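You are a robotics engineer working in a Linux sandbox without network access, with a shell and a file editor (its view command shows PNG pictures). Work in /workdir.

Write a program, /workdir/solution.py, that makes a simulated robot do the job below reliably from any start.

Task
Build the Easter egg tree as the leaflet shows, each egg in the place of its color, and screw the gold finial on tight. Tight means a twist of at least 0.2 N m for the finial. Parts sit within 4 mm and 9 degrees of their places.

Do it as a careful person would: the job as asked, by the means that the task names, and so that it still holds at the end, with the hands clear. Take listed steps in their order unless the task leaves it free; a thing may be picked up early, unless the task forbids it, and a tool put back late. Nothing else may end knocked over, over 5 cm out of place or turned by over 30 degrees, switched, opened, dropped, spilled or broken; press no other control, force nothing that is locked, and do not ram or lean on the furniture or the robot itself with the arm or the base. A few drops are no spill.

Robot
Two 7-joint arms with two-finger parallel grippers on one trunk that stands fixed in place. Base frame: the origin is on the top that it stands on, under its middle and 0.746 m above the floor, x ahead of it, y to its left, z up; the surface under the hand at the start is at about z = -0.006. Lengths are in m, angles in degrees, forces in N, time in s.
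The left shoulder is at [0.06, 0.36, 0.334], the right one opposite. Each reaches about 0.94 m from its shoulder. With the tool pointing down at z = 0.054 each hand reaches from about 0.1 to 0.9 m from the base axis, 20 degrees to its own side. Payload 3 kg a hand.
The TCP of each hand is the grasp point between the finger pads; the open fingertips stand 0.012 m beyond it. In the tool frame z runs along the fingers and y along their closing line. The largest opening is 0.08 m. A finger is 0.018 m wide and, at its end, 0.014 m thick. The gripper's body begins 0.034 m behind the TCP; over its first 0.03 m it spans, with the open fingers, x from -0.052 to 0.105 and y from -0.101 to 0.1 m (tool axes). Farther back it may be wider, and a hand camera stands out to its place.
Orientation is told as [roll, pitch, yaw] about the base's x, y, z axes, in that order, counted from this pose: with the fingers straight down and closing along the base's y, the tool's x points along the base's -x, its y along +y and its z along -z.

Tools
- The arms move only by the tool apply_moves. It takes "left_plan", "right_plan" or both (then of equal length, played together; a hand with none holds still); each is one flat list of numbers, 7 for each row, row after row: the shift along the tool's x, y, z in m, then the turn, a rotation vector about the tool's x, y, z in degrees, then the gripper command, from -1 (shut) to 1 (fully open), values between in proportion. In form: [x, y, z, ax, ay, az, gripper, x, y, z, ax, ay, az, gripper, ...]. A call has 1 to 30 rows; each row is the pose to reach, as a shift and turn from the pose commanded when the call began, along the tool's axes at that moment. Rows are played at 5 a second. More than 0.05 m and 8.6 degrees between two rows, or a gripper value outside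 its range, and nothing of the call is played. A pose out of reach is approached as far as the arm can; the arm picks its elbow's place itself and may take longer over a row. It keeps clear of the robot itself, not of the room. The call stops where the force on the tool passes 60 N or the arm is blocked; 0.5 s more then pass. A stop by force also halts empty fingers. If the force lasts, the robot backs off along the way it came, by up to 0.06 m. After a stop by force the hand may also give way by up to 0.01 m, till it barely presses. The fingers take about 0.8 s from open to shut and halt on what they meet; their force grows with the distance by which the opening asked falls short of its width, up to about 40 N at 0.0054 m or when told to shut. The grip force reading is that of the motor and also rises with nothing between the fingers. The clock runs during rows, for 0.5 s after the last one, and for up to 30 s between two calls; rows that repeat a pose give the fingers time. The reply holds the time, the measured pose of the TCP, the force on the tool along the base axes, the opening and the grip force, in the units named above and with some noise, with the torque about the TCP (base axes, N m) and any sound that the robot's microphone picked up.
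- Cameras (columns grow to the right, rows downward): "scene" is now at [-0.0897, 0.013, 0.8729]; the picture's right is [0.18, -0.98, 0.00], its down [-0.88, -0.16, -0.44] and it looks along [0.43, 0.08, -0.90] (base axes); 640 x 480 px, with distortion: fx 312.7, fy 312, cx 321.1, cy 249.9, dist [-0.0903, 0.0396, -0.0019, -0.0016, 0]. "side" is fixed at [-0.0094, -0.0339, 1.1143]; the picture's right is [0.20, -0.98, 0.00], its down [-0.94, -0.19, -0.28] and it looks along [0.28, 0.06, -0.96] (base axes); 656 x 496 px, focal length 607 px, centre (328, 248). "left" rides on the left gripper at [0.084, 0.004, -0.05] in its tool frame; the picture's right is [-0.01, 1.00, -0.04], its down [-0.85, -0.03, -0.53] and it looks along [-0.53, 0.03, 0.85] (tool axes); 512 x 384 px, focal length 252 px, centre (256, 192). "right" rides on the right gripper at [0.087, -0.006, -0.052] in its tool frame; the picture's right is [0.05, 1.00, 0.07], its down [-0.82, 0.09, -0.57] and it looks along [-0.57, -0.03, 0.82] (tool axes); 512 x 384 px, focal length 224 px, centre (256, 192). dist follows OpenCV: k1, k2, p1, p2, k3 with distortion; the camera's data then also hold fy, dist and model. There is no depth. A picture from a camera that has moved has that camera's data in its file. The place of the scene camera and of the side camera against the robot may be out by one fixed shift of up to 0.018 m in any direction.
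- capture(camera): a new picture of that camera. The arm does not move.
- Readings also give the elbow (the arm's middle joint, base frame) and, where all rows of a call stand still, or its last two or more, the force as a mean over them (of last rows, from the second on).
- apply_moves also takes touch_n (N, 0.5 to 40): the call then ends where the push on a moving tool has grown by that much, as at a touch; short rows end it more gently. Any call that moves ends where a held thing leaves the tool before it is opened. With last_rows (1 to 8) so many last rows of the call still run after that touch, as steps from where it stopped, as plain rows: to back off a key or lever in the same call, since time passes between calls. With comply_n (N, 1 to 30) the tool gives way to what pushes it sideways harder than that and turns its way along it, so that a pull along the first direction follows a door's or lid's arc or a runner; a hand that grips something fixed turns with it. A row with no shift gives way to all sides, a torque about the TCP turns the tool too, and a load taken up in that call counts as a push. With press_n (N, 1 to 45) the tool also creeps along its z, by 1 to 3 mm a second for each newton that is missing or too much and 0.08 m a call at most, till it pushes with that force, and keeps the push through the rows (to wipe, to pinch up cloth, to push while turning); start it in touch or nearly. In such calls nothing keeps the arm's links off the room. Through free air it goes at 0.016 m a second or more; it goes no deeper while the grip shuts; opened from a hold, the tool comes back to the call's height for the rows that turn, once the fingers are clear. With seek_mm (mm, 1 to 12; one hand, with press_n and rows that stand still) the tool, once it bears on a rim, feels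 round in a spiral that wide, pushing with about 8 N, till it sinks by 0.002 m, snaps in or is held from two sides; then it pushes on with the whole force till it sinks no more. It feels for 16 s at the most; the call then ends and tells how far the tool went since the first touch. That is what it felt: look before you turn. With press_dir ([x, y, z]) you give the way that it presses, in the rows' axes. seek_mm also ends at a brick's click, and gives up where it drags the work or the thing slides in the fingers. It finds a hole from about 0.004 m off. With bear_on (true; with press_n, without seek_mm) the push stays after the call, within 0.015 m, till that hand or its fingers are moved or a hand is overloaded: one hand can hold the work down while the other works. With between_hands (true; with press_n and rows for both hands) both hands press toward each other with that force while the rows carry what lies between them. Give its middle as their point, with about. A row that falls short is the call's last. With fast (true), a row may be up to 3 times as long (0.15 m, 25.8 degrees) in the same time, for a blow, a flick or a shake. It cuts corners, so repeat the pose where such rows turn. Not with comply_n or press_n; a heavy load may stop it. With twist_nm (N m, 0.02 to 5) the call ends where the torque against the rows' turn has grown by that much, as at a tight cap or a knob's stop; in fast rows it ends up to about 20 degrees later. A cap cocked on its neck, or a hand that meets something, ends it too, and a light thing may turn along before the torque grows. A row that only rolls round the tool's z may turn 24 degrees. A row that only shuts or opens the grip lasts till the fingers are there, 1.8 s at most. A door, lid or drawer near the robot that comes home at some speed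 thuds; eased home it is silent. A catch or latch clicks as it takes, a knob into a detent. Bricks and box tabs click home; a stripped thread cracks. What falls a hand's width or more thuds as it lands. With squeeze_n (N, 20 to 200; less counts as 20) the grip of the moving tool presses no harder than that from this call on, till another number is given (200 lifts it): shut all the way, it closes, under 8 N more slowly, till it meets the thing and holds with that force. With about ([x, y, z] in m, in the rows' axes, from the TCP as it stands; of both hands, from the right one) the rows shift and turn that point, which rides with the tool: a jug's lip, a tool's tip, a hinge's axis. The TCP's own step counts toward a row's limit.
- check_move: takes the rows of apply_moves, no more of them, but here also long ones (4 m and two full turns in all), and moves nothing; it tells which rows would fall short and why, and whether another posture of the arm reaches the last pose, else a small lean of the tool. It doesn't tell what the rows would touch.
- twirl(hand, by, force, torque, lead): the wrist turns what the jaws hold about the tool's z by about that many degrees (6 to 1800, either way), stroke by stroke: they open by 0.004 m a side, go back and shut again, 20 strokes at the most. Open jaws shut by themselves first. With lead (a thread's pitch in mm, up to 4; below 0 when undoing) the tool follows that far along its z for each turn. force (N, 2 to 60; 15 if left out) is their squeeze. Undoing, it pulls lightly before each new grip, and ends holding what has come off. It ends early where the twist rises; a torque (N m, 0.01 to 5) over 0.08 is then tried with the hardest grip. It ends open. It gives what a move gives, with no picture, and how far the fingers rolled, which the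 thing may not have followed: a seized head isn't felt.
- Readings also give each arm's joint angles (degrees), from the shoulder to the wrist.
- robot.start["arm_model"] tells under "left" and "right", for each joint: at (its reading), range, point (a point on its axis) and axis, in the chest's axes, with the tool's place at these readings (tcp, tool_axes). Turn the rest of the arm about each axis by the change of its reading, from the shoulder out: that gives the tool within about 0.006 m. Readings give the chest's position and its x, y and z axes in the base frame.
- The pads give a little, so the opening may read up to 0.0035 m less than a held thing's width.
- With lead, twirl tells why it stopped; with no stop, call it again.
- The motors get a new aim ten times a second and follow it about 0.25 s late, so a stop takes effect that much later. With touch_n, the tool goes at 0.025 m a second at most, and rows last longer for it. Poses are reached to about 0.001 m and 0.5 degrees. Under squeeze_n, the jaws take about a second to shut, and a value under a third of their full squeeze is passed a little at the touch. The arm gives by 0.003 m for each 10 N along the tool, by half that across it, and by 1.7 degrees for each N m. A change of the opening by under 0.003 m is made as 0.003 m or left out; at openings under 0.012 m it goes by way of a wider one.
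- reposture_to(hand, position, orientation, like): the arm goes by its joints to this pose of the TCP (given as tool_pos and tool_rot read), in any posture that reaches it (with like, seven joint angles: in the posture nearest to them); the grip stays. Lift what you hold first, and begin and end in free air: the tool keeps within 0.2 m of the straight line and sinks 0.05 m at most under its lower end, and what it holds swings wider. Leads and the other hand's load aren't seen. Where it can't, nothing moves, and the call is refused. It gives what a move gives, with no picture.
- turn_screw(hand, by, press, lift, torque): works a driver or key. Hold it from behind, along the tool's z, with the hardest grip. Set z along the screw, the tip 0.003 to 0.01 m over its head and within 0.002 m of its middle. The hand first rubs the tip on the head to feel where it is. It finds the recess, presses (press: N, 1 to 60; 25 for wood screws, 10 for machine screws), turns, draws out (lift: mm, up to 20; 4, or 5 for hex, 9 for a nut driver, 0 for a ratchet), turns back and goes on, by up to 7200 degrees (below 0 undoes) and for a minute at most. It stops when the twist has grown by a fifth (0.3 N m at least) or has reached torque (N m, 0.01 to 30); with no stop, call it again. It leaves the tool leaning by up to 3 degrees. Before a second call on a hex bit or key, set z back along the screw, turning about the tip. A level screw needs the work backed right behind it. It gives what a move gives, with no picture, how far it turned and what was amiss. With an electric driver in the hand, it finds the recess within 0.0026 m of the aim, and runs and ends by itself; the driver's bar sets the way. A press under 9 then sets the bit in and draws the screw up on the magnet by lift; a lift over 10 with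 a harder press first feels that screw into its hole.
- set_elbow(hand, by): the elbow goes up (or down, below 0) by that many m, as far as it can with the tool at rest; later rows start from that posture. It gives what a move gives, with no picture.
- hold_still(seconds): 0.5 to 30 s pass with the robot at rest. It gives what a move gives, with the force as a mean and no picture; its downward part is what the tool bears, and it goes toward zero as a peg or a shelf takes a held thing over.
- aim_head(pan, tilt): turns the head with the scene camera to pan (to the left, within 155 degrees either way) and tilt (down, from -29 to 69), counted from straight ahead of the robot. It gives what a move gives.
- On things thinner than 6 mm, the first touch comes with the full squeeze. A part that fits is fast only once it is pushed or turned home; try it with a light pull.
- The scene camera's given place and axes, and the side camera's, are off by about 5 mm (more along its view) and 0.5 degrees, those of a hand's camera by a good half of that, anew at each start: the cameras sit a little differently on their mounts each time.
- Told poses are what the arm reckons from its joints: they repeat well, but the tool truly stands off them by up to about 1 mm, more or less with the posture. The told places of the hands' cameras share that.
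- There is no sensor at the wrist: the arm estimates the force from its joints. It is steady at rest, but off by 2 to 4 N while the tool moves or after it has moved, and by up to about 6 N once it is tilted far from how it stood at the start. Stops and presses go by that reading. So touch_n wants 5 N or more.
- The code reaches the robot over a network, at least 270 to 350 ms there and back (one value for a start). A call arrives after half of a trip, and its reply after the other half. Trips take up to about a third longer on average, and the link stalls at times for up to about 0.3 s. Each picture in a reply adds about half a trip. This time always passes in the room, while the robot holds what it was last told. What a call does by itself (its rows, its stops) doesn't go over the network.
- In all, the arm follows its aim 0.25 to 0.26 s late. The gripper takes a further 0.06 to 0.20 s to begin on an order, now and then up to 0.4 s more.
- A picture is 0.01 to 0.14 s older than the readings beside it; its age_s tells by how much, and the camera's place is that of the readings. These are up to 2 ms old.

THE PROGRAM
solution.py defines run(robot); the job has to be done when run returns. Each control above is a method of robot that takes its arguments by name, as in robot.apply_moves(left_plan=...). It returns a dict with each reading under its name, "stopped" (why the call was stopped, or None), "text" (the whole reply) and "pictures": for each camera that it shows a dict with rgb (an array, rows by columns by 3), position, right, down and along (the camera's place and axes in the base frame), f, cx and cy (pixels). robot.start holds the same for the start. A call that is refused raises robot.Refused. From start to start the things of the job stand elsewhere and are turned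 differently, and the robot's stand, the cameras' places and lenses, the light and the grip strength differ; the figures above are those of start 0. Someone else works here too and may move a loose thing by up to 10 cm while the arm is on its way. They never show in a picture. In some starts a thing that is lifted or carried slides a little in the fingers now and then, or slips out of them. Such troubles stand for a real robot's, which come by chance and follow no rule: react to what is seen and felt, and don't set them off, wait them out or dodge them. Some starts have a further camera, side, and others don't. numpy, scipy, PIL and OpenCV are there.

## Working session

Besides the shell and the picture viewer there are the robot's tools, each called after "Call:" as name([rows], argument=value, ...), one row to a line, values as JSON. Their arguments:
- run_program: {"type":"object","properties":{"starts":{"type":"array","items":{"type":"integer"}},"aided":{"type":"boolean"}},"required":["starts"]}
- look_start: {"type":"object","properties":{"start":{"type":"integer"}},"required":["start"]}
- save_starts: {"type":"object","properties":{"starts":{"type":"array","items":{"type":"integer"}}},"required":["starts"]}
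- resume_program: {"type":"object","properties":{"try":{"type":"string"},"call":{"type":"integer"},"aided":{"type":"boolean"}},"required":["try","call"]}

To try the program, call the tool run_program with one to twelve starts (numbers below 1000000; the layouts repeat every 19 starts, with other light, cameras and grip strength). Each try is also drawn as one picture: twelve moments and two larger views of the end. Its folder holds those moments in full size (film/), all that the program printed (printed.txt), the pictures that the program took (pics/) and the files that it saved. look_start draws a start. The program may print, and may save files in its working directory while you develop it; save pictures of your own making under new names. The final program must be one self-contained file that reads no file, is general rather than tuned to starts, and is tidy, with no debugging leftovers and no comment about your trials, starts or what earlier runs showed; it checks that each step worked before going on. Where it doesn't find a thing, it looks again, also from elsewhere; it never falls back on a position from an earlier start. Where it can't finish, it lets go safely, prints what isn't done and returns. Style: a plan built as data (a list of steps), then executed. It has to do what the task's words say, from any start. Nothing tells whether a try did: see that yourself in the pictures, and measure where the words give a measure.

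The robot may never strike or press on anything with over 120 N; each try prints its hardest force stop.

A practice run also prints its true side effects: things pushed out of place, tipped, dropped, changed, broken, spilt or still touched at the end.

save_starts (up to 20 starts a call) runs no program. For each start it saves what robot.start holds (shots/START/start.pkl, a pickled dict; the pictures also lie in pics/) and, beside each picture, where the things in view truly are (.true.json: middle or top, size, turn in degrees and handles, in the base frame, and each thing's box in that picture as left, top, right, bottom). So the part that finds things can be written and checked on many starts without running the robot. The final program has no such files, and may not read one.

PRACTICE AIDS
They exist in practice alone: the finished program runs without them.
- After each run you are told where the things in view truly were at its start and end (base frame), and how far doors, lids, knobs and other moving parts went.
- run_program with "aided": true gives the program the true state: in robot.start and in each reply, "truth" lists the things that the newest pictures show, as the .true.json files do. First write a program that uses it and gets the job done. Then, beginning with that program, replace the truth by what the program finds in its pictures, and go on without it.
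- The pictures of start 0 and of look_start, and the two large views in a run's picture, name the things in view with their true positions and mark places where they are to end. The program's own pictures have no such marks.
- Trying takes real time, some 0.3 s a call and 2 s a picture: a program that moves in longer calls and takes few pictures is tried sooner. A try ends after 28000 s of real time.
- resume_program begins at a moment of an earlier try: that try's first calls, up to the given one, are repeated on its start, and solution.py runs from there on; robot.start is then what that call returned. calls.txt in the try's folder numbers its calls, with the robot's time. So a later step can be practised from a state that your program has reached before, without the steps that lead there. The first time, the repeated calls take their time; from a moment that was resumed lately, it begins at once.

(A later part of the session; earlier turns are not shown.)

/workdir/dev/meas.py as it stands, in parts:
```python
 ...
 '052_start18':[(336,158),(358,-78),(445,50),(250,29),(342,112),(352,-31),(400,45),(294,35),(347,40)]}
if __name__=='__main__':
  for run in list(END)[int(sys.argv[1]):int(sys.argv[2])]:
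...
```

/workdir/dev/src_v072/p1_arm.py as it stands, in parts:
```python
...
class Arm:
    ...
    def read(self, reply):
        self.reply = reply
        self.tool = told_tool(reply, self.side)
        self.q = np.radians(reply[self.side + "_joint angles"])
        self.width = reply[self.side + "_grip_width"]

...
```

```bash
cd /workdir && python -m dev.chk 072_start209 072_start211 072_start213 && cp /tmp/a.png /tmp/a1.png && python -m dev.chk 072_start214 072_start215 072_start216 && python - <<'E'
import cv2,numpy as np
cv2.imwrite('/tmp/a.png',np.vstack([cv2.imread('/tmp/a1.png'),cv2.imread('/tmp/a.png')]))
E
python - <<'E'
t=open('/workdir/dev/meas.py').read()
t=t.replace("if __name__","""END={
 '072_start209':[(396,207),(406,-45),(505,84),(298,78),(399,157),(403,5),(458,81),(346,80),(401,81)],
 '072_start211':[(374,169),(378,-69),(474,53),(278,48),(374,122),(378,-22),(430,50),(323,50),(376,50)],
 '072_start213':[(389,219),(419,-28),(507,110),(303,84),(396,172),(415,22),(460,101),(349,90),(405,96.5)],
 '072_start214':[(370,189),(386,-45),(474,78),(282,66),(375,143),(381,2),(430,72),(326,72),(378,72)],
 '072_start215':[(371,186),(377,-51),(472,66),(277,69),(377,139),(372,-4),(427,64),(322,71),(374,67)],
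 '072_start216':[(376,106),(361,-133),(468,-22),(270,-6),(376,59),(362,-86),(423,-21),(317,-6),(369,-14)]}
if __name__""")
open('/workdir/dev/meas.py','w').write(t)
E
(python -m dev.meas 0 3 & python -m dev.meas 3 6; wait); cat dev/g2.py
```

```text
072_start214 mat yaw 6.4 post moved 6.3 mm branch deg [-2.5, -2.8, -4.0, -6.4] worst egg 5.8 mm
072_start209 mat yaw 1.7 post moved 1.4 mm branch deg [0.6, -0.0, -0.2, -1.2] worst egg 1.9 mm
072_start215 mat yaw 5.0 post moved 2.3 mm branch deg [-3.6, -5.9, -7.0, -8.9] worst egg 10.5 mm
072_start211 mat yaw 1.4 post moved 2.5 mm branch deg [-0.4, 0.1, 0.2, -1.4] worst egg 1.6 mm
072_start216 mat yaw -4.3 post moved 0.5 mm branch deg [0.7, -0.3, -1.2, -3.8] worst egg 4.2 mm
072_start213 mat yaw 6.4 post moved 2.8 mm branch deg [0.5, 0.9, 0.8, -0.7] worst egg 2.5 mm
from dev.grain import *
def polar(bench,at):
    mm=bench.kit.mm; r=np.arange(24,69,0.7); c=circle(720)
    return at+(r[:,None,None]*c+np.interp(r,(16.8,70.9),(34,23.4))[:,None,None]*EZ)*mm
def grain(bench,P,at):
    pts=polar(bench,at); tot=np.zeros(pts.shape[:2]); W=tot.copy()
    for p in P:
        uv=p.project(pts); rgb=p.sample(uv); d=length(pts-p.pose.p); steep=(p.pose.p[2]-pts[...,2])/d
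        ok=p.sees(uv)&(rgb[...,2]<0.55*rgb[...,0])&(rgb[...,1]<0.72*rgb[...,0])&(steep>0.45)&(d<0.4)&(rgb[...,0]>25)
        ok=cv2.erode(cv2.medianBlur(ok.astype(np.uint8),5),np.ones((7,11),np.uint8)).astype(np.float32)
        if ok.sum()<500: continue
        g=np.log(rgb[...,0]+rgb[...,1]+5); blur=lambda x,s:cv2.GaussianBlur(x,(0,0),s*1.6,sigmaY=s)
        h=np.clip(g-blur(g*ok,3)/(blur(ok,3)+1e-6),-0.06,0.06); w=ok*(steep*0.25/d)**2
        tot+=h*w; W+=w
    return tot/(W+0.5)
out=[]
for run in sys.argv[2:]:
    bench,F,P=setup(run); at=bench.stand.pose.p
    last=P[-3:]; end=max((F.fit(bench.stand,last,leeway((4,4,0.3),0),bench.stand.pose.shifted(s)) for s in (0*EX,*0.008*circle(6))),key=Fit.evidence).pose.p
    a,b=grain(bench,P[:45],at),grain(bench,P[-52:],end)
    c=np.array([(np.roll(a,k,1)*b).sum() for k in range(-180,181)])/np.sqrt((a*a).sum()*(b*b).sum()); k=np.argmax(c)
    print(run,'stand turned %.1f'%((k-180)/2),'corr %.2f'%c[k],'next %.2f'%c[np.abs(np.arange(361)-k)>10].max(),'moved',(end-at)*1000,flush=True)
    out+= [a,b]
cv2.imwrite(sys.argv[1],np.clip(128+np.vstack(out)*3000,0,255).astype(np.uint8))
```

View /tmp/a.png

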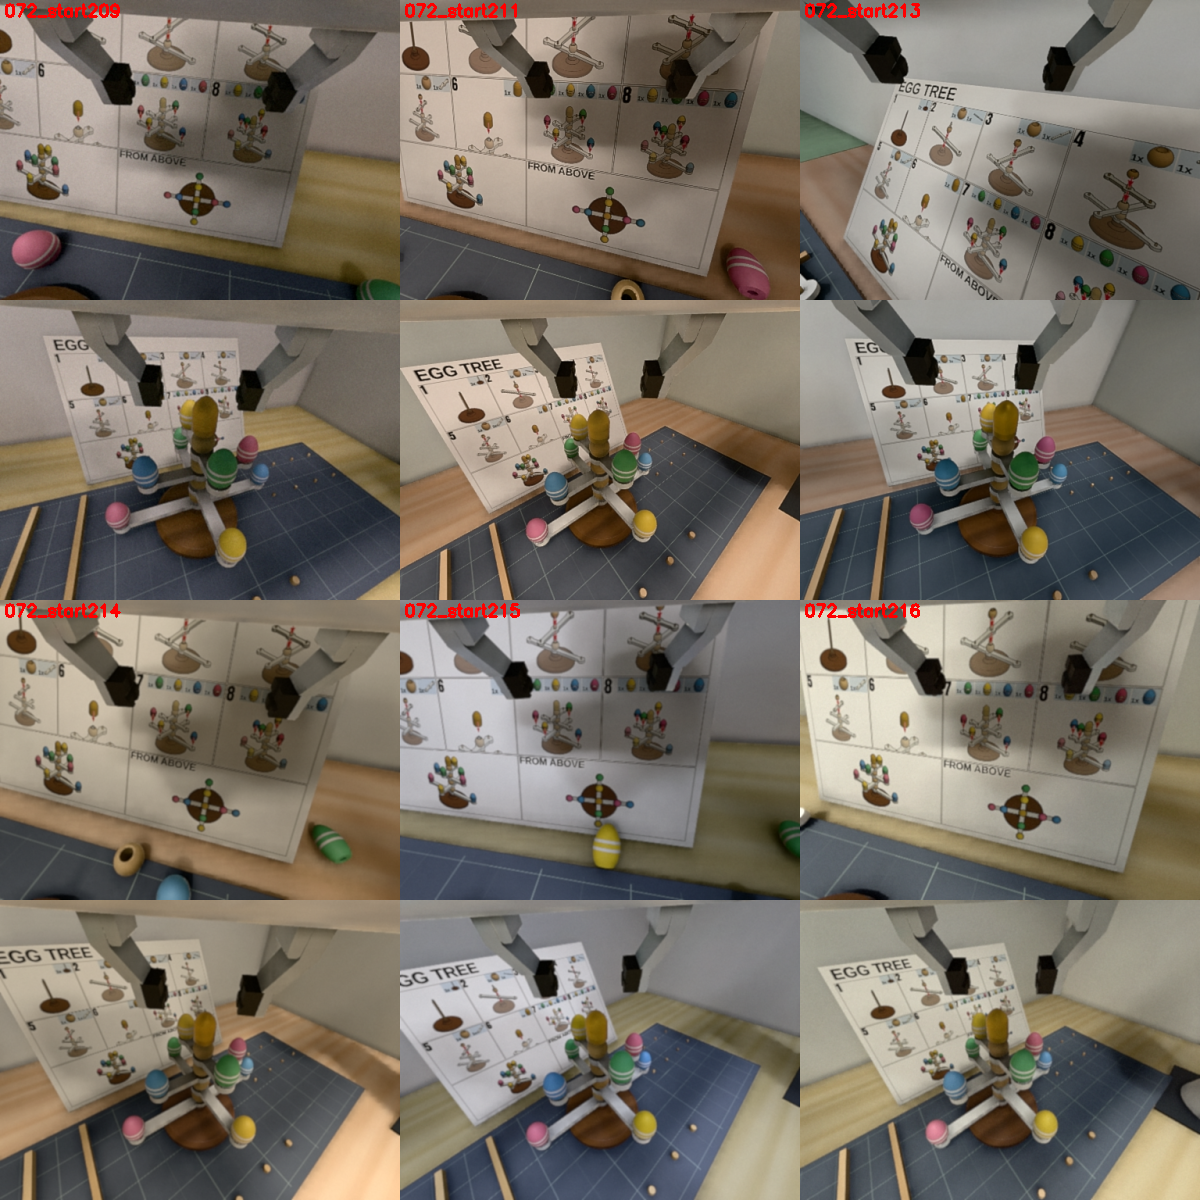

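```bash
cd /workdir && md5sum solution.py dev/solution_v072.py && ls && ls dev src && wc -l src/* && ls runs 2>/dev/null | tail -20
```

```text
d36802b61dcc90e9f2ff55632a383e84  solution.py
d36802b61dcc90e9f2ff55632a383e84  dev/solution_v072.py
dev
log.txt
pics
runs
shots
solution.py
src
start0
view
dev:
a4.py
a6.py
a7.py
a8.py
a9.py
b1.py
b2.py
b3.py
b4.py
b5.py
base0.py
build.sh
cal0.pkl
cal0.py
chk.py
collect.py
debug.py
dims.py
dur.py
e_tmp.py
ed.py
exp1.py
exp10.py
exp11.py
exp2.py
exp3.py
exp4.py
exp5.py
exp6.py
exp7.py
exp8.py
exp9.py
explib.py
f2.py
fake.py
g2.py
g3.py
grain.py
ih.py
k1.py
k2.py
k3.py
k4.py
lg.sh
mc.py
mc2.py
meas.py
mont.py
mv.py
o.py
o2.py
o3.py
o4.py
o5.py
o6.py
o7.py
off.py
pr.py
pr2.py
q1.py
q2.py
reach.py
solution_v052.py
solution_v072.py
spy.py
src_v052
src_v072
st.py
sum.sh
t1.py
t2.py
t3.py
t4.py
t5.py
t6.py
t7.py
tw.sh
util.py
v.py
x.sh

src:
p0_head.py
p1_arm.py
p2_picture.py
p3_shapes.py
p4_fit.py
p5_bench.py
p6_eyes.py
p7_hands.py
p8_job.py
   135 src/p0_head.py
   578 src/p1_arm.py
   169 src/p2_picture.py
   160 src/p3_shapes.py
   132 src/p4_fit.py
   289 src/p5_bench.py
   180 src/p6_eyes.py
   529 src/p7_hands.py
   322 src/p8_job.py
  2494 total
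062_start82
063_start82
064_start82
065_start10
065_start16
065_start18
065_start36
066_start18
067_start18
068_start18
069_start14
069_start28
070_start28
071_start28
072_start209
072_start211
072_start213
072_start214
072_start215
072_start216
```

```bash
cd /workdir && cat src/p7_hands.py | sed -n 1,420p
```

```text
# ---------------------------------------------------------------- choosing how to take and to put

@dataclass(eq=False)
class Goal:
    """Where a thing is to be let go, and from how far above it comes down."""
    pose: Pose
    rise: float
    on_tree: bool = False
    rigid: bool = False  # whether a round thing has to keep its turn about its own axis
    costs: dict = field(default_factory=dict)

    def seats(self, shape, hold):
        """The tool's poses that bring a held shape here."""
        if shape.kind == "branch":
            return [self.pose @ Pose(turn(EZ, yaw)) @ hold.inv for yaw in (0, 180)]
        if self.rigid:
            return [self.pose @ hold.inv]
        yaws = range(0, 360, 15) if self.pose.z[2] > 0.9 else heading(self.pose.z) + np.array([0, 180])
        leans = (0,) if self.on_tree or angle_between(hold.z, -EZ) < 25 else (0, 8, 16)
        return [self.tool(shape, hold, tool_axes(yaw), lean) for yaw in yaws for lean in leans]

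    def tool(self, shape, hold, near, lean=20):
        """The tool's pose, turned least from the axes near, that brings a held shape here. On the ground it may lean."""
        if shape.kind == "branch" or self.rigid:
            return min(self.seats(shape, hold), key=Pose(near).angle_to)
        R = swing(near @ hold.z, self.pose.z) @ near
        if self.on_tree:
            return Pose(R, self.pose.p - R @ hold.p)
        R = Pose(R).toward(Pose(near), lean / max(Pose(R).angle_to(Pose(near)), lean, 1)).R
        return Pose(R, self.pose.p + (shape.depth_below(R @ hold.R) - shape.depth_below(self.pose.R)) * EZ - R @ hold.p)


@dataclass
class Way:
    """Poses for the tool to go through, the last being where the fingers shut or open."""
    arm: Arm
    path: list
    opening: float
    width: float
    onward: list = field(default_factory=list)
    posture: np.ndarray = None


def grips(shape, pose, anyhow):
    """(cost, tool pose, width between the fingers) for each way of gripping a shape; anyhow adds those unfit for mounting it."""
    if shape.kind == "branch":
        return branch_grips(shape, pose, anyhow)
    width, waist = 2 * shape.radius, pose(shape.waist * EZ)
    if pose.z[2] > 0.95:
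        found = [(lift / 6, Pose(tool_axes(yaw, tilt), waist + lift * MM * EZ), width)
                 for yaw in range(0, 360, 15) for tilt in range(-30, 61, 10) for lift in (2, 5.5)]
    else:
        found = [((lift + along) / 8, Pose(tool_axes(yaw, tilt), waist + (lift * EZ + along * pose.z) * MM), width)
                 for yaw in (heading(pose.z), heading(-pose.z)) for tilt in range(-35, 61, 5)
                 for lift in (1.5, 3.5, 5.5) for along in (0, 5)]
    return found + (skew_grips(shape, pose) if anyhow else [])


def branch_grips(shape, pose, anyhow):
    """Grips across a branch's bar or a round end, or from any side on a peg."""
    (radius, _, top), (bar, end, peg) = shape.peg, shape.radius * np.array([1.13, 1.75, 0.37])
    spots = [(out / 0.08, out, bar) for out in np.arange(0.026, radius - 0.02, 0.007)] + [(3 if anyhow else 9, radius, end)]
    leans = [(cost, tool_axes(180, tilt)) for cost, tilt in ((0.4, 0), (0.1, -10), (0.1, -20), (1.2, -30), (1, -40))]
    leans += [(0.5, tool_axes(0, tilt)) for tilt in (40, 50, 60) if anyhow]
    found = [(cost + more + lift / 8, Pose(axes, (out, 0, lift * MM)), width)
             for cost, out, width in spots for more, axes in leans for lift in (2, 5, 8, 10)]
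    if anyhow and pose.z[2] > 0:
        found += [(8, Pose(tool_axes(yaw), (radius, 0, top + 13.5 * MM)), peg) for yaw in range(0, 360, 30)]
    up = turn(EX, 0 if pose.z[2] > 0 else 180)
    return [(cost, pose @ Pose(up @ turn(EZ, side)) @ grip, width) for cost, grip, width in found for side in (0, 180)]


def skew_grips(shape, pose):
    """Grips of a round shape from any side, for where there is little room."""
    skin, found = pose(shape.skin), []
    for skew, roll in itertools.product(range(0, 180, 15), (0, -12, 12)):
        frame = turn(EZ, heading(pose.z) + skew) @ turn(EX, roll)
        across = skin @ frame[:, 1]
        middle = np.mean([skin[np.abs(across - end) < 1.5 * MM].mean(0) for end in (across.min(), across.max())], axis=0)
        askew = min(1, 2 * abs(frame[:, 1] @ pose.z))
        for flip, tilt in itertools.product((0, 180), range(-30, 71, 10)):
            R = frame @ tool_axes(flip, tilt)
            for lift, back in (0.5, 0), (3, 0), (5.5, 0), (2, 6.5):
                cost = abs(roll) / 6 + (1 + 2 * askew) * (1 + lift / 8 + back / 4)
                found.append((cost, Pose(R, middle + (lift * EZ - back * R[:, 2]) * MM), round(np.ptp(across), 3)))
    return found


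def crowding(gaps, least, ample):
    """The cost of clearances: none where they are ample, endless below the least."""
    return np.where(gaps < least, np.inf, 2.5 * np.maximum(0, 1 - gaps / ample) ** 2).sum(-1)


class Planner:
    LEAST, AMPLE = np.array([3, 0]) * MM, np.array([22, 8]) * MM  # round the hand's body and round the fingers
    HARD = 8  # the cost from which a way counts as cramped

    def __init__(self, bench, arms, reserved=NO_BALLS):
        self.bench, self.arms, self.reserved = bench, arms, reserved

    def best_way(self, thing, options, paths, sequel=None):
        """The cheapest Way among (cost, arm, last pose, width) options.

        paths gives the (cost, path, onward poses, load) that lead to a last pose, and sequel the cost of what comes after.
        """
        around = self.bench.obstacles([thing], ground=False) + Obstacles(balls=[self.reserved])
        ground, sifted = self.bench.ground(), []
        spare = 0 if thing.state == "held" else 0.8 * MM
        least = self.LEAST + spare
        for arm, width in {(option[1], option[3]): None for option in options}:
            costs, poses = zip(*[(cost, pose) for cost, whose, pose, wide in options if whose is arm and wide == width])
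            R, p = stacked(poses)
            costs = costs + arm.misgivings(R, p)
            under_body = arm.hand.body_gap(R, p, ground) - MM
            for extra, opening in (0, width + 14 * MM), (0.7, width + 6.5 * MM):
                high = np.nonzero(np.minimum(under_body, arm.hand.finger_gap(R, p, ground, opening)) > 0.5 * MM + spare)[0]
                if len(high):
                    tight = crowding(arm.hand_gaps(R[high], p[high], around, opening)[:, :2], least, self.AMPLE)
                    sifted += [(costs[k] + extra + more, arm, poses[k], opening, width) for k, more in zip(high, tight)]

        def look_ahead(arm, last, _, width):
            return sequel(arm, last, width) if sequel else 0, None

        def judge(arm, last, opening, width):
            for cost, path, onward, load in paths(arm, last):
                gaps = arm.hand_gaps(*stacked(densify(path + onward, 0.012)), around, opening, load)
                if (gaps[:, :2] >= least).all() and gaps[:, 2].min() >= min(gaps[-1, 2], 0) - MM:
                    found = arm.posture_for(path + onward, around + ground)
                    there = arm.hand_gaps(*stacked([last]), around, opening)[0]
                    cost += np.subtract(*crowding(np.array([gaps.min(0), there])[:, :2], least, self.AMPLE))
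                    return found and (cost + found[0], Way(arm, path, opening, width, onward, found[1]))
            return None

        return cheapest(sifted, look_ahead, judge)

    def to_take(self, thing, goal=None, pose=None, arms=None, yaw=0.0):
        """(cost, Way) for taking a thing so that it can be put at the goal, or be turned by yaw where it is; or None."""
        pose = pose or thing.pose

        def paths(arm, grip):
            load = placed(grip.inv @ pose, thing.shape.balls) if thing.state != "built" else NO_BALLS
            for cost, lift, away in (0, 14, -grip.z), (0.2, 14, EZ), (1, 2, unit(-grip.z * (1, 1, 0.02))):
                path = [grip.shifted(lift * MM * EZ + 0.055 * away), grip.shifted(lift * MM * EZ), grip]
                yield cost, path, [tool.turned_about(pose.p, turn(EZ, yaw)) for tool in path[::-1] if yaw], load

        def cost_to_put(arm, grip, width, exact=False):
            hold = grip.inv @ pose
            along = hold.inv.p[0 if thing.kind == "branch" else 2]
            key = arm.side, round(abs(along) / 0.004), *np.round(20 * (hold.R.ravel() if goal.rigid else hold.z))
            if exact or key not in goal.costs:
                goal.costs[key] = (self.to_put(arm, thing, hold, width, goal) or (np.inf,))[0]
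            return goal.costs[key]

        ways = grips(thing.shape, pose, anyhow=not (goal and goal.on_tree))
        if goal and not goal.rigid:
            ways = [way for way in ways if abs(way[1].y @ pose.z) < 0.24]
        if not ways:
            return None
        tools, itself = stacked([way[1] for way in ways]), Obstacles(balls=[placed(pose, thing.shape.balls)])
        options = [(cost + 0.3 * arm.parked, arm, grip, width) for arm in arms or self.arms
                   for (cost, grip, width), gap in zip(ways, arm.hand.body_gap(*tools, itself)) if gap > 3 * MM]
        while True:
            found = self.best_way(thing, options, paths, goal and cost_to_put)
            if not (found and goal) or np.isfinite(cost_to_put(found[1].arm, found[1].path[-1], found[1].width, exact=True)):
                return found

    def to_put(self, arm, thing, hold, width, goal):
        """(cost, Way) for putting a held thing at the goal, or None."""
        def paths(arm, seat):
            above = seat.shifted(goal.rise * EZ)
            for cost, away in (0, -seat.z), (0.5, EZ):
                looks = [above.shifted(0.05 * away + aside * seat.y) for aside in ((0.022, -0.018) if goal.on_tree else (0,))]
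                yield cost, [*looks, above, seat], [seat.shifted(0.06 * away)], NO_BALLS

        options = []
        for seat in goal.seats(thing.shape, hold):
            tilt = np.degrees(np.arctan2(seat.x[2], -seat.z[2]))
            liked, allowed = {"egg": (30, 75), "bead": (0, 36), "finial": (0, 3), "branch": (-15, 40)}[thing.kind]
            if not goal.on_tree or abs(tilt - liked) < allowed:
                lean = angle_between(seat.R @ hold.z, goal.pose.z)
                options.append((abs(tilt - liked) / 25 if goal.on_tree else abs(tilt) / 60 + lean / 10, arm, seat, width))
        return self.best_way(thing, options, paths)

    def free_spots(self, thing, count=8, shunned=NO_BALLS):
        """Places on the mat or the table with room round them, the best first."""
        bench = self.bench
        points = lattice(bench.mat, (-0.28, -0.44), (0.15, 0.44), 0.015).reshape(-1, 3)
        points[:, 2] = bench.floor(points)
        around = bench.obstacles([thing], ground=False) + Obstacles(balls=[swollen(fixed_parts(self.arms), 0.08), shunned])
        flat = np.ptp(bench.floor(points[:, None] + 0.03 * circle(8)), axis=1) == 0
        points = points[flat & (around.gap(points + 0.008 * EZ) > 0.022) & (length(points - bench.stand.pose.p) > 0.2)]
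        off_mat = 1.5 if thing.kind == "bead" else 0.3  # a bead hardly shows on the bare table
        cost = (length(points - thing.pose.p) + 2 * np.abs(points[:, 1]) + off_mat * (points[:, 2] < bench.mat.p[2])
                - 30 * np.minimum(around.gap(points + 0.05 * EZ), 0.08))
        points, chosen = points[np.argsort(cost)], []
        while len(points) and len(chosen) < count:
            chosen.append(points[0])
            points = points[length(points - points[0]) > 0.07]
        return chosen

    def has_room(self, thing, pose):
        balls = placed(pose, thing.shape.balls)
        around, under = (obstacles.gap(balls[:, :3]) - balls[:, 3]
                         for obstacles in (self.bench.obstacles([thing], ground=False), self.bench.ground()))
        return around.min() > 3 * MM and under.min() > -3 * MM

    def to_set_aside(self, thing, goal, shunned):
        """A Way to take a thing and a Goal on free ground, from where it is easier to bring to the goal; or None."""
        def standing_up():
            for spot, yaw in itertools.product(spots, (90, 0, 45, 135) if thing.kind == "branch" else (0,)):
                standing = resting(thing.shape, spot, turn(EZ, yaw))
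                if self.has_room(thing, standing.pose) and self.to_take(thing, goal, standing.pose):
                    if found := self.to_take(thing, standing):
                        yield *found, standing

        def as_it_lies():
            for spot, yaw in itertools.product(spots[:4], range(0, 360, 60)):
                lying = resting(thing.shape, spot, turn(EZ, yaw) @ thing.pose.R, rigid=True)
                later = self.to_take(thing, resting(thing.shape, spot, np.eye(3)), lying.pose)
                if later and later[0] < self.HARD and (found := self.to_take(thing, lying)):
                    yield found[0] + 2, found[1], lying

        spots = self.free_spots(thing, shunned=shunned)
        choices = list(itertools.islice(standing_up(), 1))
        if not thing.upright and not (choices and choices[0][0] < self.HARD):
            choices += itertools.islice(as_it_lies(), 1)
        return min(choices, key=lambda choice: choice[0])[1:] if choices else None


def resting(shape, spot, R, rigid=False):
    return Goal(Pose(R, spot + shape.depth_below(R) * EZ), 14 * MM, rigid=rigid)


# ---------------------------------------------------------------- taking and putting

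class Handler:
    """Moves one thing at a time, and knows how to get the hand clear at any moment."""

    SQUEEZE = {"branch": 40, "bead": 30, "egg": 30, "finial": 30}
    NUDGES = np.vstack([np.zeros((2, 3)), 1.3 * MM * circle(5), 2.4 * MM * circle(7)])

    def __init__(self, eyes, planner):
        self.eyes, self.finder, self.planner = eyes, eyes.finder, planner
        self.arm = self.way = self.thing = self.hold = self.width = self.lay = None
        self.way_out = []

    def follow(self, arm, thing, path):
        """Looks at the thing that is to be taken, and carries the path over to where it is seen."""
        before, picture = thing.pose, self.eyes.capture(arm)
        self.finder.check_neighbours(thing, picture)
        if not self.finder.look_again(thing, picture) or length(thing.pose.p - before.p) > 7 * MM:
            raise Trouble(f"the {thing.name} is not where it was")
        if self.eyes.bench.having("lost"):
            raise Trouble("something nearby is not where it was")
        axis = 0 if thing.kind == "branch" else 2
        yaw = heading(thing.pose.R[:, axis]) - heading(before.R[:, axis]) if abs(before.R[2, axis]) < 0.9 else 0
        return [pose.turned_about(before.p, turn(EZ, yaw)).shifted(thing.pose.p - before.p) for pose in path]

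    def take(self, thing, way):
        self.arm = arm = way.arm
        self.way = way
        arm.open_to(way.opening)
        arm.travel(way.posture)
        path = self.follow(arm, thing, way.path)
        for k in 1, 2:
            self.way_out = path[:k][::-1]
            if arm.feel(path[k], touch=8) and length(arm.tool.p - path[2].p) > 2 * MM:
                thing.state = "lost"
                raise Trouble(f"the hand met something on its way to the {thing.name}")
        path = self.follow(arm, thing, path)
        arm.trim(path[2])
        arm.shut(self.SQUEEZE[thing.kind])
        if not -5 * MM < arm.width - way.width < 2.5 * MM:
            thing.state = "lost"
            arm.open_to(way.opening)
            raise Trouble(f"the fingers did not close on the {thing.name}")
        hold = arm.tool.inv @ thing.pose
        if hold.angle_to(squared(thing.shape, hold)) < 11:
            hold = squared(thing.shape, hold)
        self.thing, self.width, self.lay, thing.state = thing, way.width, thing.pose, "held"
        self.set_hold(hold)
        self.withdraw()

    def set_hold(self, hold):
        self.hold, self.arm.load = hold, placed(hold, self.thing.shape.balls)

    def withdraw(self):
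        poses, self.way_out = self.way_out, []
        if poses:
            self.arm.move(*poses, step=0.014)

    def look_past_load(self):
        """A picture, after measuring in it how the held thing sits now."""
        arm, thing = self.arm, self.thing
        picture = self.eyes.capture(arm)
        thing.pose = arm.tool @ self.hold
        if not self.finder.in_hand(thing, picture, arm.tool):
            print(f"The {thing.name} is hard to make out in the hand.")
        self.set_hold(arm.tool.inv @ thing.pose)
        return picture

    def approach(self, goal, sight):
        """Brings the held thing near the goal, which sight corrects from the pictures. Gives the Way and the true seat."""
        arm, thing = self.arm, self.thing
        for _ in range(4):
            found = self.planner.to_put(arm, thing, self.hold, self.width, goal)
            if not found:
                break
            self.way = way = found[1]
            arm.travel(way.posture)
            pictures = []
            for k, pose in enumerate(way.path[:-2]):
                if k:
                    arm.move(pose)
                pictures.append(self.look_past_load())
            if sight:
                goal.pose = sight(pictures)
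            seat = goal.tool(thing.shape, self.hold, way.path[-1].R)
            if seat.angle_to(way.path[-1]) < 4 and length(seat.p - way.path[-1].p) < 4 * MM:
                return way, seat
        raise Trouble(f"the {thing.name} cannot be put down as it sits in the hand")

    def lower(self, goal, sight=None, slack=3 * MM, tries=1):
        """Lowers the held thing till it bears, at most slack above the goal. Gives the Way."""
        arm = self.arm
        for nudge in self.NUDGES[:tries]:
            way, seat = self.approach(goal, sight)
            above = seat.shifted(nudge + goal.rise * EZ)
            self.way_out = [above, way.path[-3]]
            arm.move(above.shifted(5 * MM * EZ), above, step=0.014)
            arm.trim(above)
            heights = [goal.rise - 18 * MM, 0] if self.thing.kind == "branch" and goal.on_tree else [0]
            if all(self.sinks(goal, seat, height, slack) for height in heights):
                return way
            self.withdraw()
        raise Trouble(f"the {self.thing.name} does not go down to its place")

    def sinks(self, goal, seat, height, slack):
        """Feels down to a height over the seat; tells whether the hand got there and the thing went along."""
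        arm, thing, before = self.arm, self.thing, self.hold
        depth = arm.tool.p[2] - seat.p[2] - height + 2 * MM
        touch, step = 8 if thing.kind == "branch" else 6, 0.005 if goal.rise > 0.03 else 0.002
        arm.feel(arm.aim.shifted(-depth * EZ), touch, step)
        thing.pose = arm.tool @ before
        if arm.tool.p[2] - seat.p[2] - height > slack:
            return False
        if goal.on_tree:
            self.look_past_load()
        return (arm.tool.R @ (self.hold.p - before.p))[2] < slack + MM and angle_between(self.hold.z, before.z) < 12

    def let_go(self, way, state):
        arm, thing = self.arm, self.thing
        self.thing, self.way, thing.state, arm.load = None, None, state, NO_BALLS
        self.way_out = [arm.aim.shifted(way.onward[0].p - way.path[-1].p)]
        arm.open_to(way.opening)
        self.withdraw()

    def put_down(self, goal):
        """Sets the held thing on the ground, and sees how it has come to rest."""
        thing = self.thing
        self.let_go(self.lower(goal, slack=6 * MM), "lost")
        picture = self.eyes.capture(self.arm)
        found = self.finder.recognise(thing.shape, goal.pose(thing.shape.waist * EZ), [picture], thing.colour) \
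            if thing.kind != "branch" else self.finder.fit(thing, [picture], leeway(3, 3))
        if found.support > 0.5:
            thing.pose, thing.state = found.pose, "loose"
        self.eyes.search()

    def set_aside(self, thing, goal=None):
        """Moves a thing to where it is easier to take, or else one of the things that hem it in."""
        room = 0.12 + thing.shape.reach
        near = [other for other in self.eyes.bench.having("loose")
                if other is not thing and other.kind != "branch" and length(other.pose.p - thing.pose.p) < room]
        near.sort(key=lambda other: length(other.pose.p - thing.pose.p))
        for moved, later, shunned in [(thing, goal, NO_BALLS), *((other, None, [(*thing.pose.p, room)]) for other in near)]:
            found = self.planner.to_take(moved) and self.planner.to_set_aside(moved, later, shunned)
            if found:
                self.take(moved, found[0])
                return self.put_down(found[1])
            if thing.doubt():
                break
        raise Trouble(f"the {thing.name} cannot be taken as it seems to lie")

    def fetch(self, things, goal):
        """Takes whichever of these things is easiest to bring to the goal, moving it first if need be."""
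        for _ in range(6):
            loose = [thing for thing in things if thing.state == "loose"]
            ways = [(*found, thing) for thing in loose if (found := self.planner.to_take(thing, goal))]
            if ways:
                _, way, thing = min(ways, key=lambda entry: entry[0])
                return self.take(thing, way)
            if not loose:
                for thing in set(things) & set(self.eyes.bench.having("gone")):
                    thing.state = "lost"
                raise Trouble("the part for it is not to be found")
            self.set_aside(min(loose, key=lambda thing: (self.planner.to_take(thing) or (99,))[0] - 2 * thing.upright), goal)
        raise Trouble("the part does not come to stand so that it can be taken")

    def blame(self):
        """Notes the way on which the trouble arose, so that another one is preferred next time."""
        if self.way:
            self.way.arm.failures.append(self.way.path[-1])
        self.way = None

    def get_clear(self):
        """Backs the hand out from wherever it is, and sets down what it still holds."""
        thing = self.thing
        try:
            self.withdraw()
            if thing and len(self.arm.load):
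                self.put_down(self.nearest_rest())
        finally:
            if self.thing and not len(self.arm.load):
                self.thing, thing.state, thing.pose = None, "lost", self.arm.tool @ self.hold

    def nearest_rest(self):
        """A Goal on free ground for the held thing: standing, or else as it lay, or else as it hangs under the hand."""
        thing, spots = self.thing, self.planner.free_spots(self.thing, 14)
        options = [(rank / 3, resting(thing.shape, spot, np.eye(3))) for rank, spot in enumerate(spots)]
```

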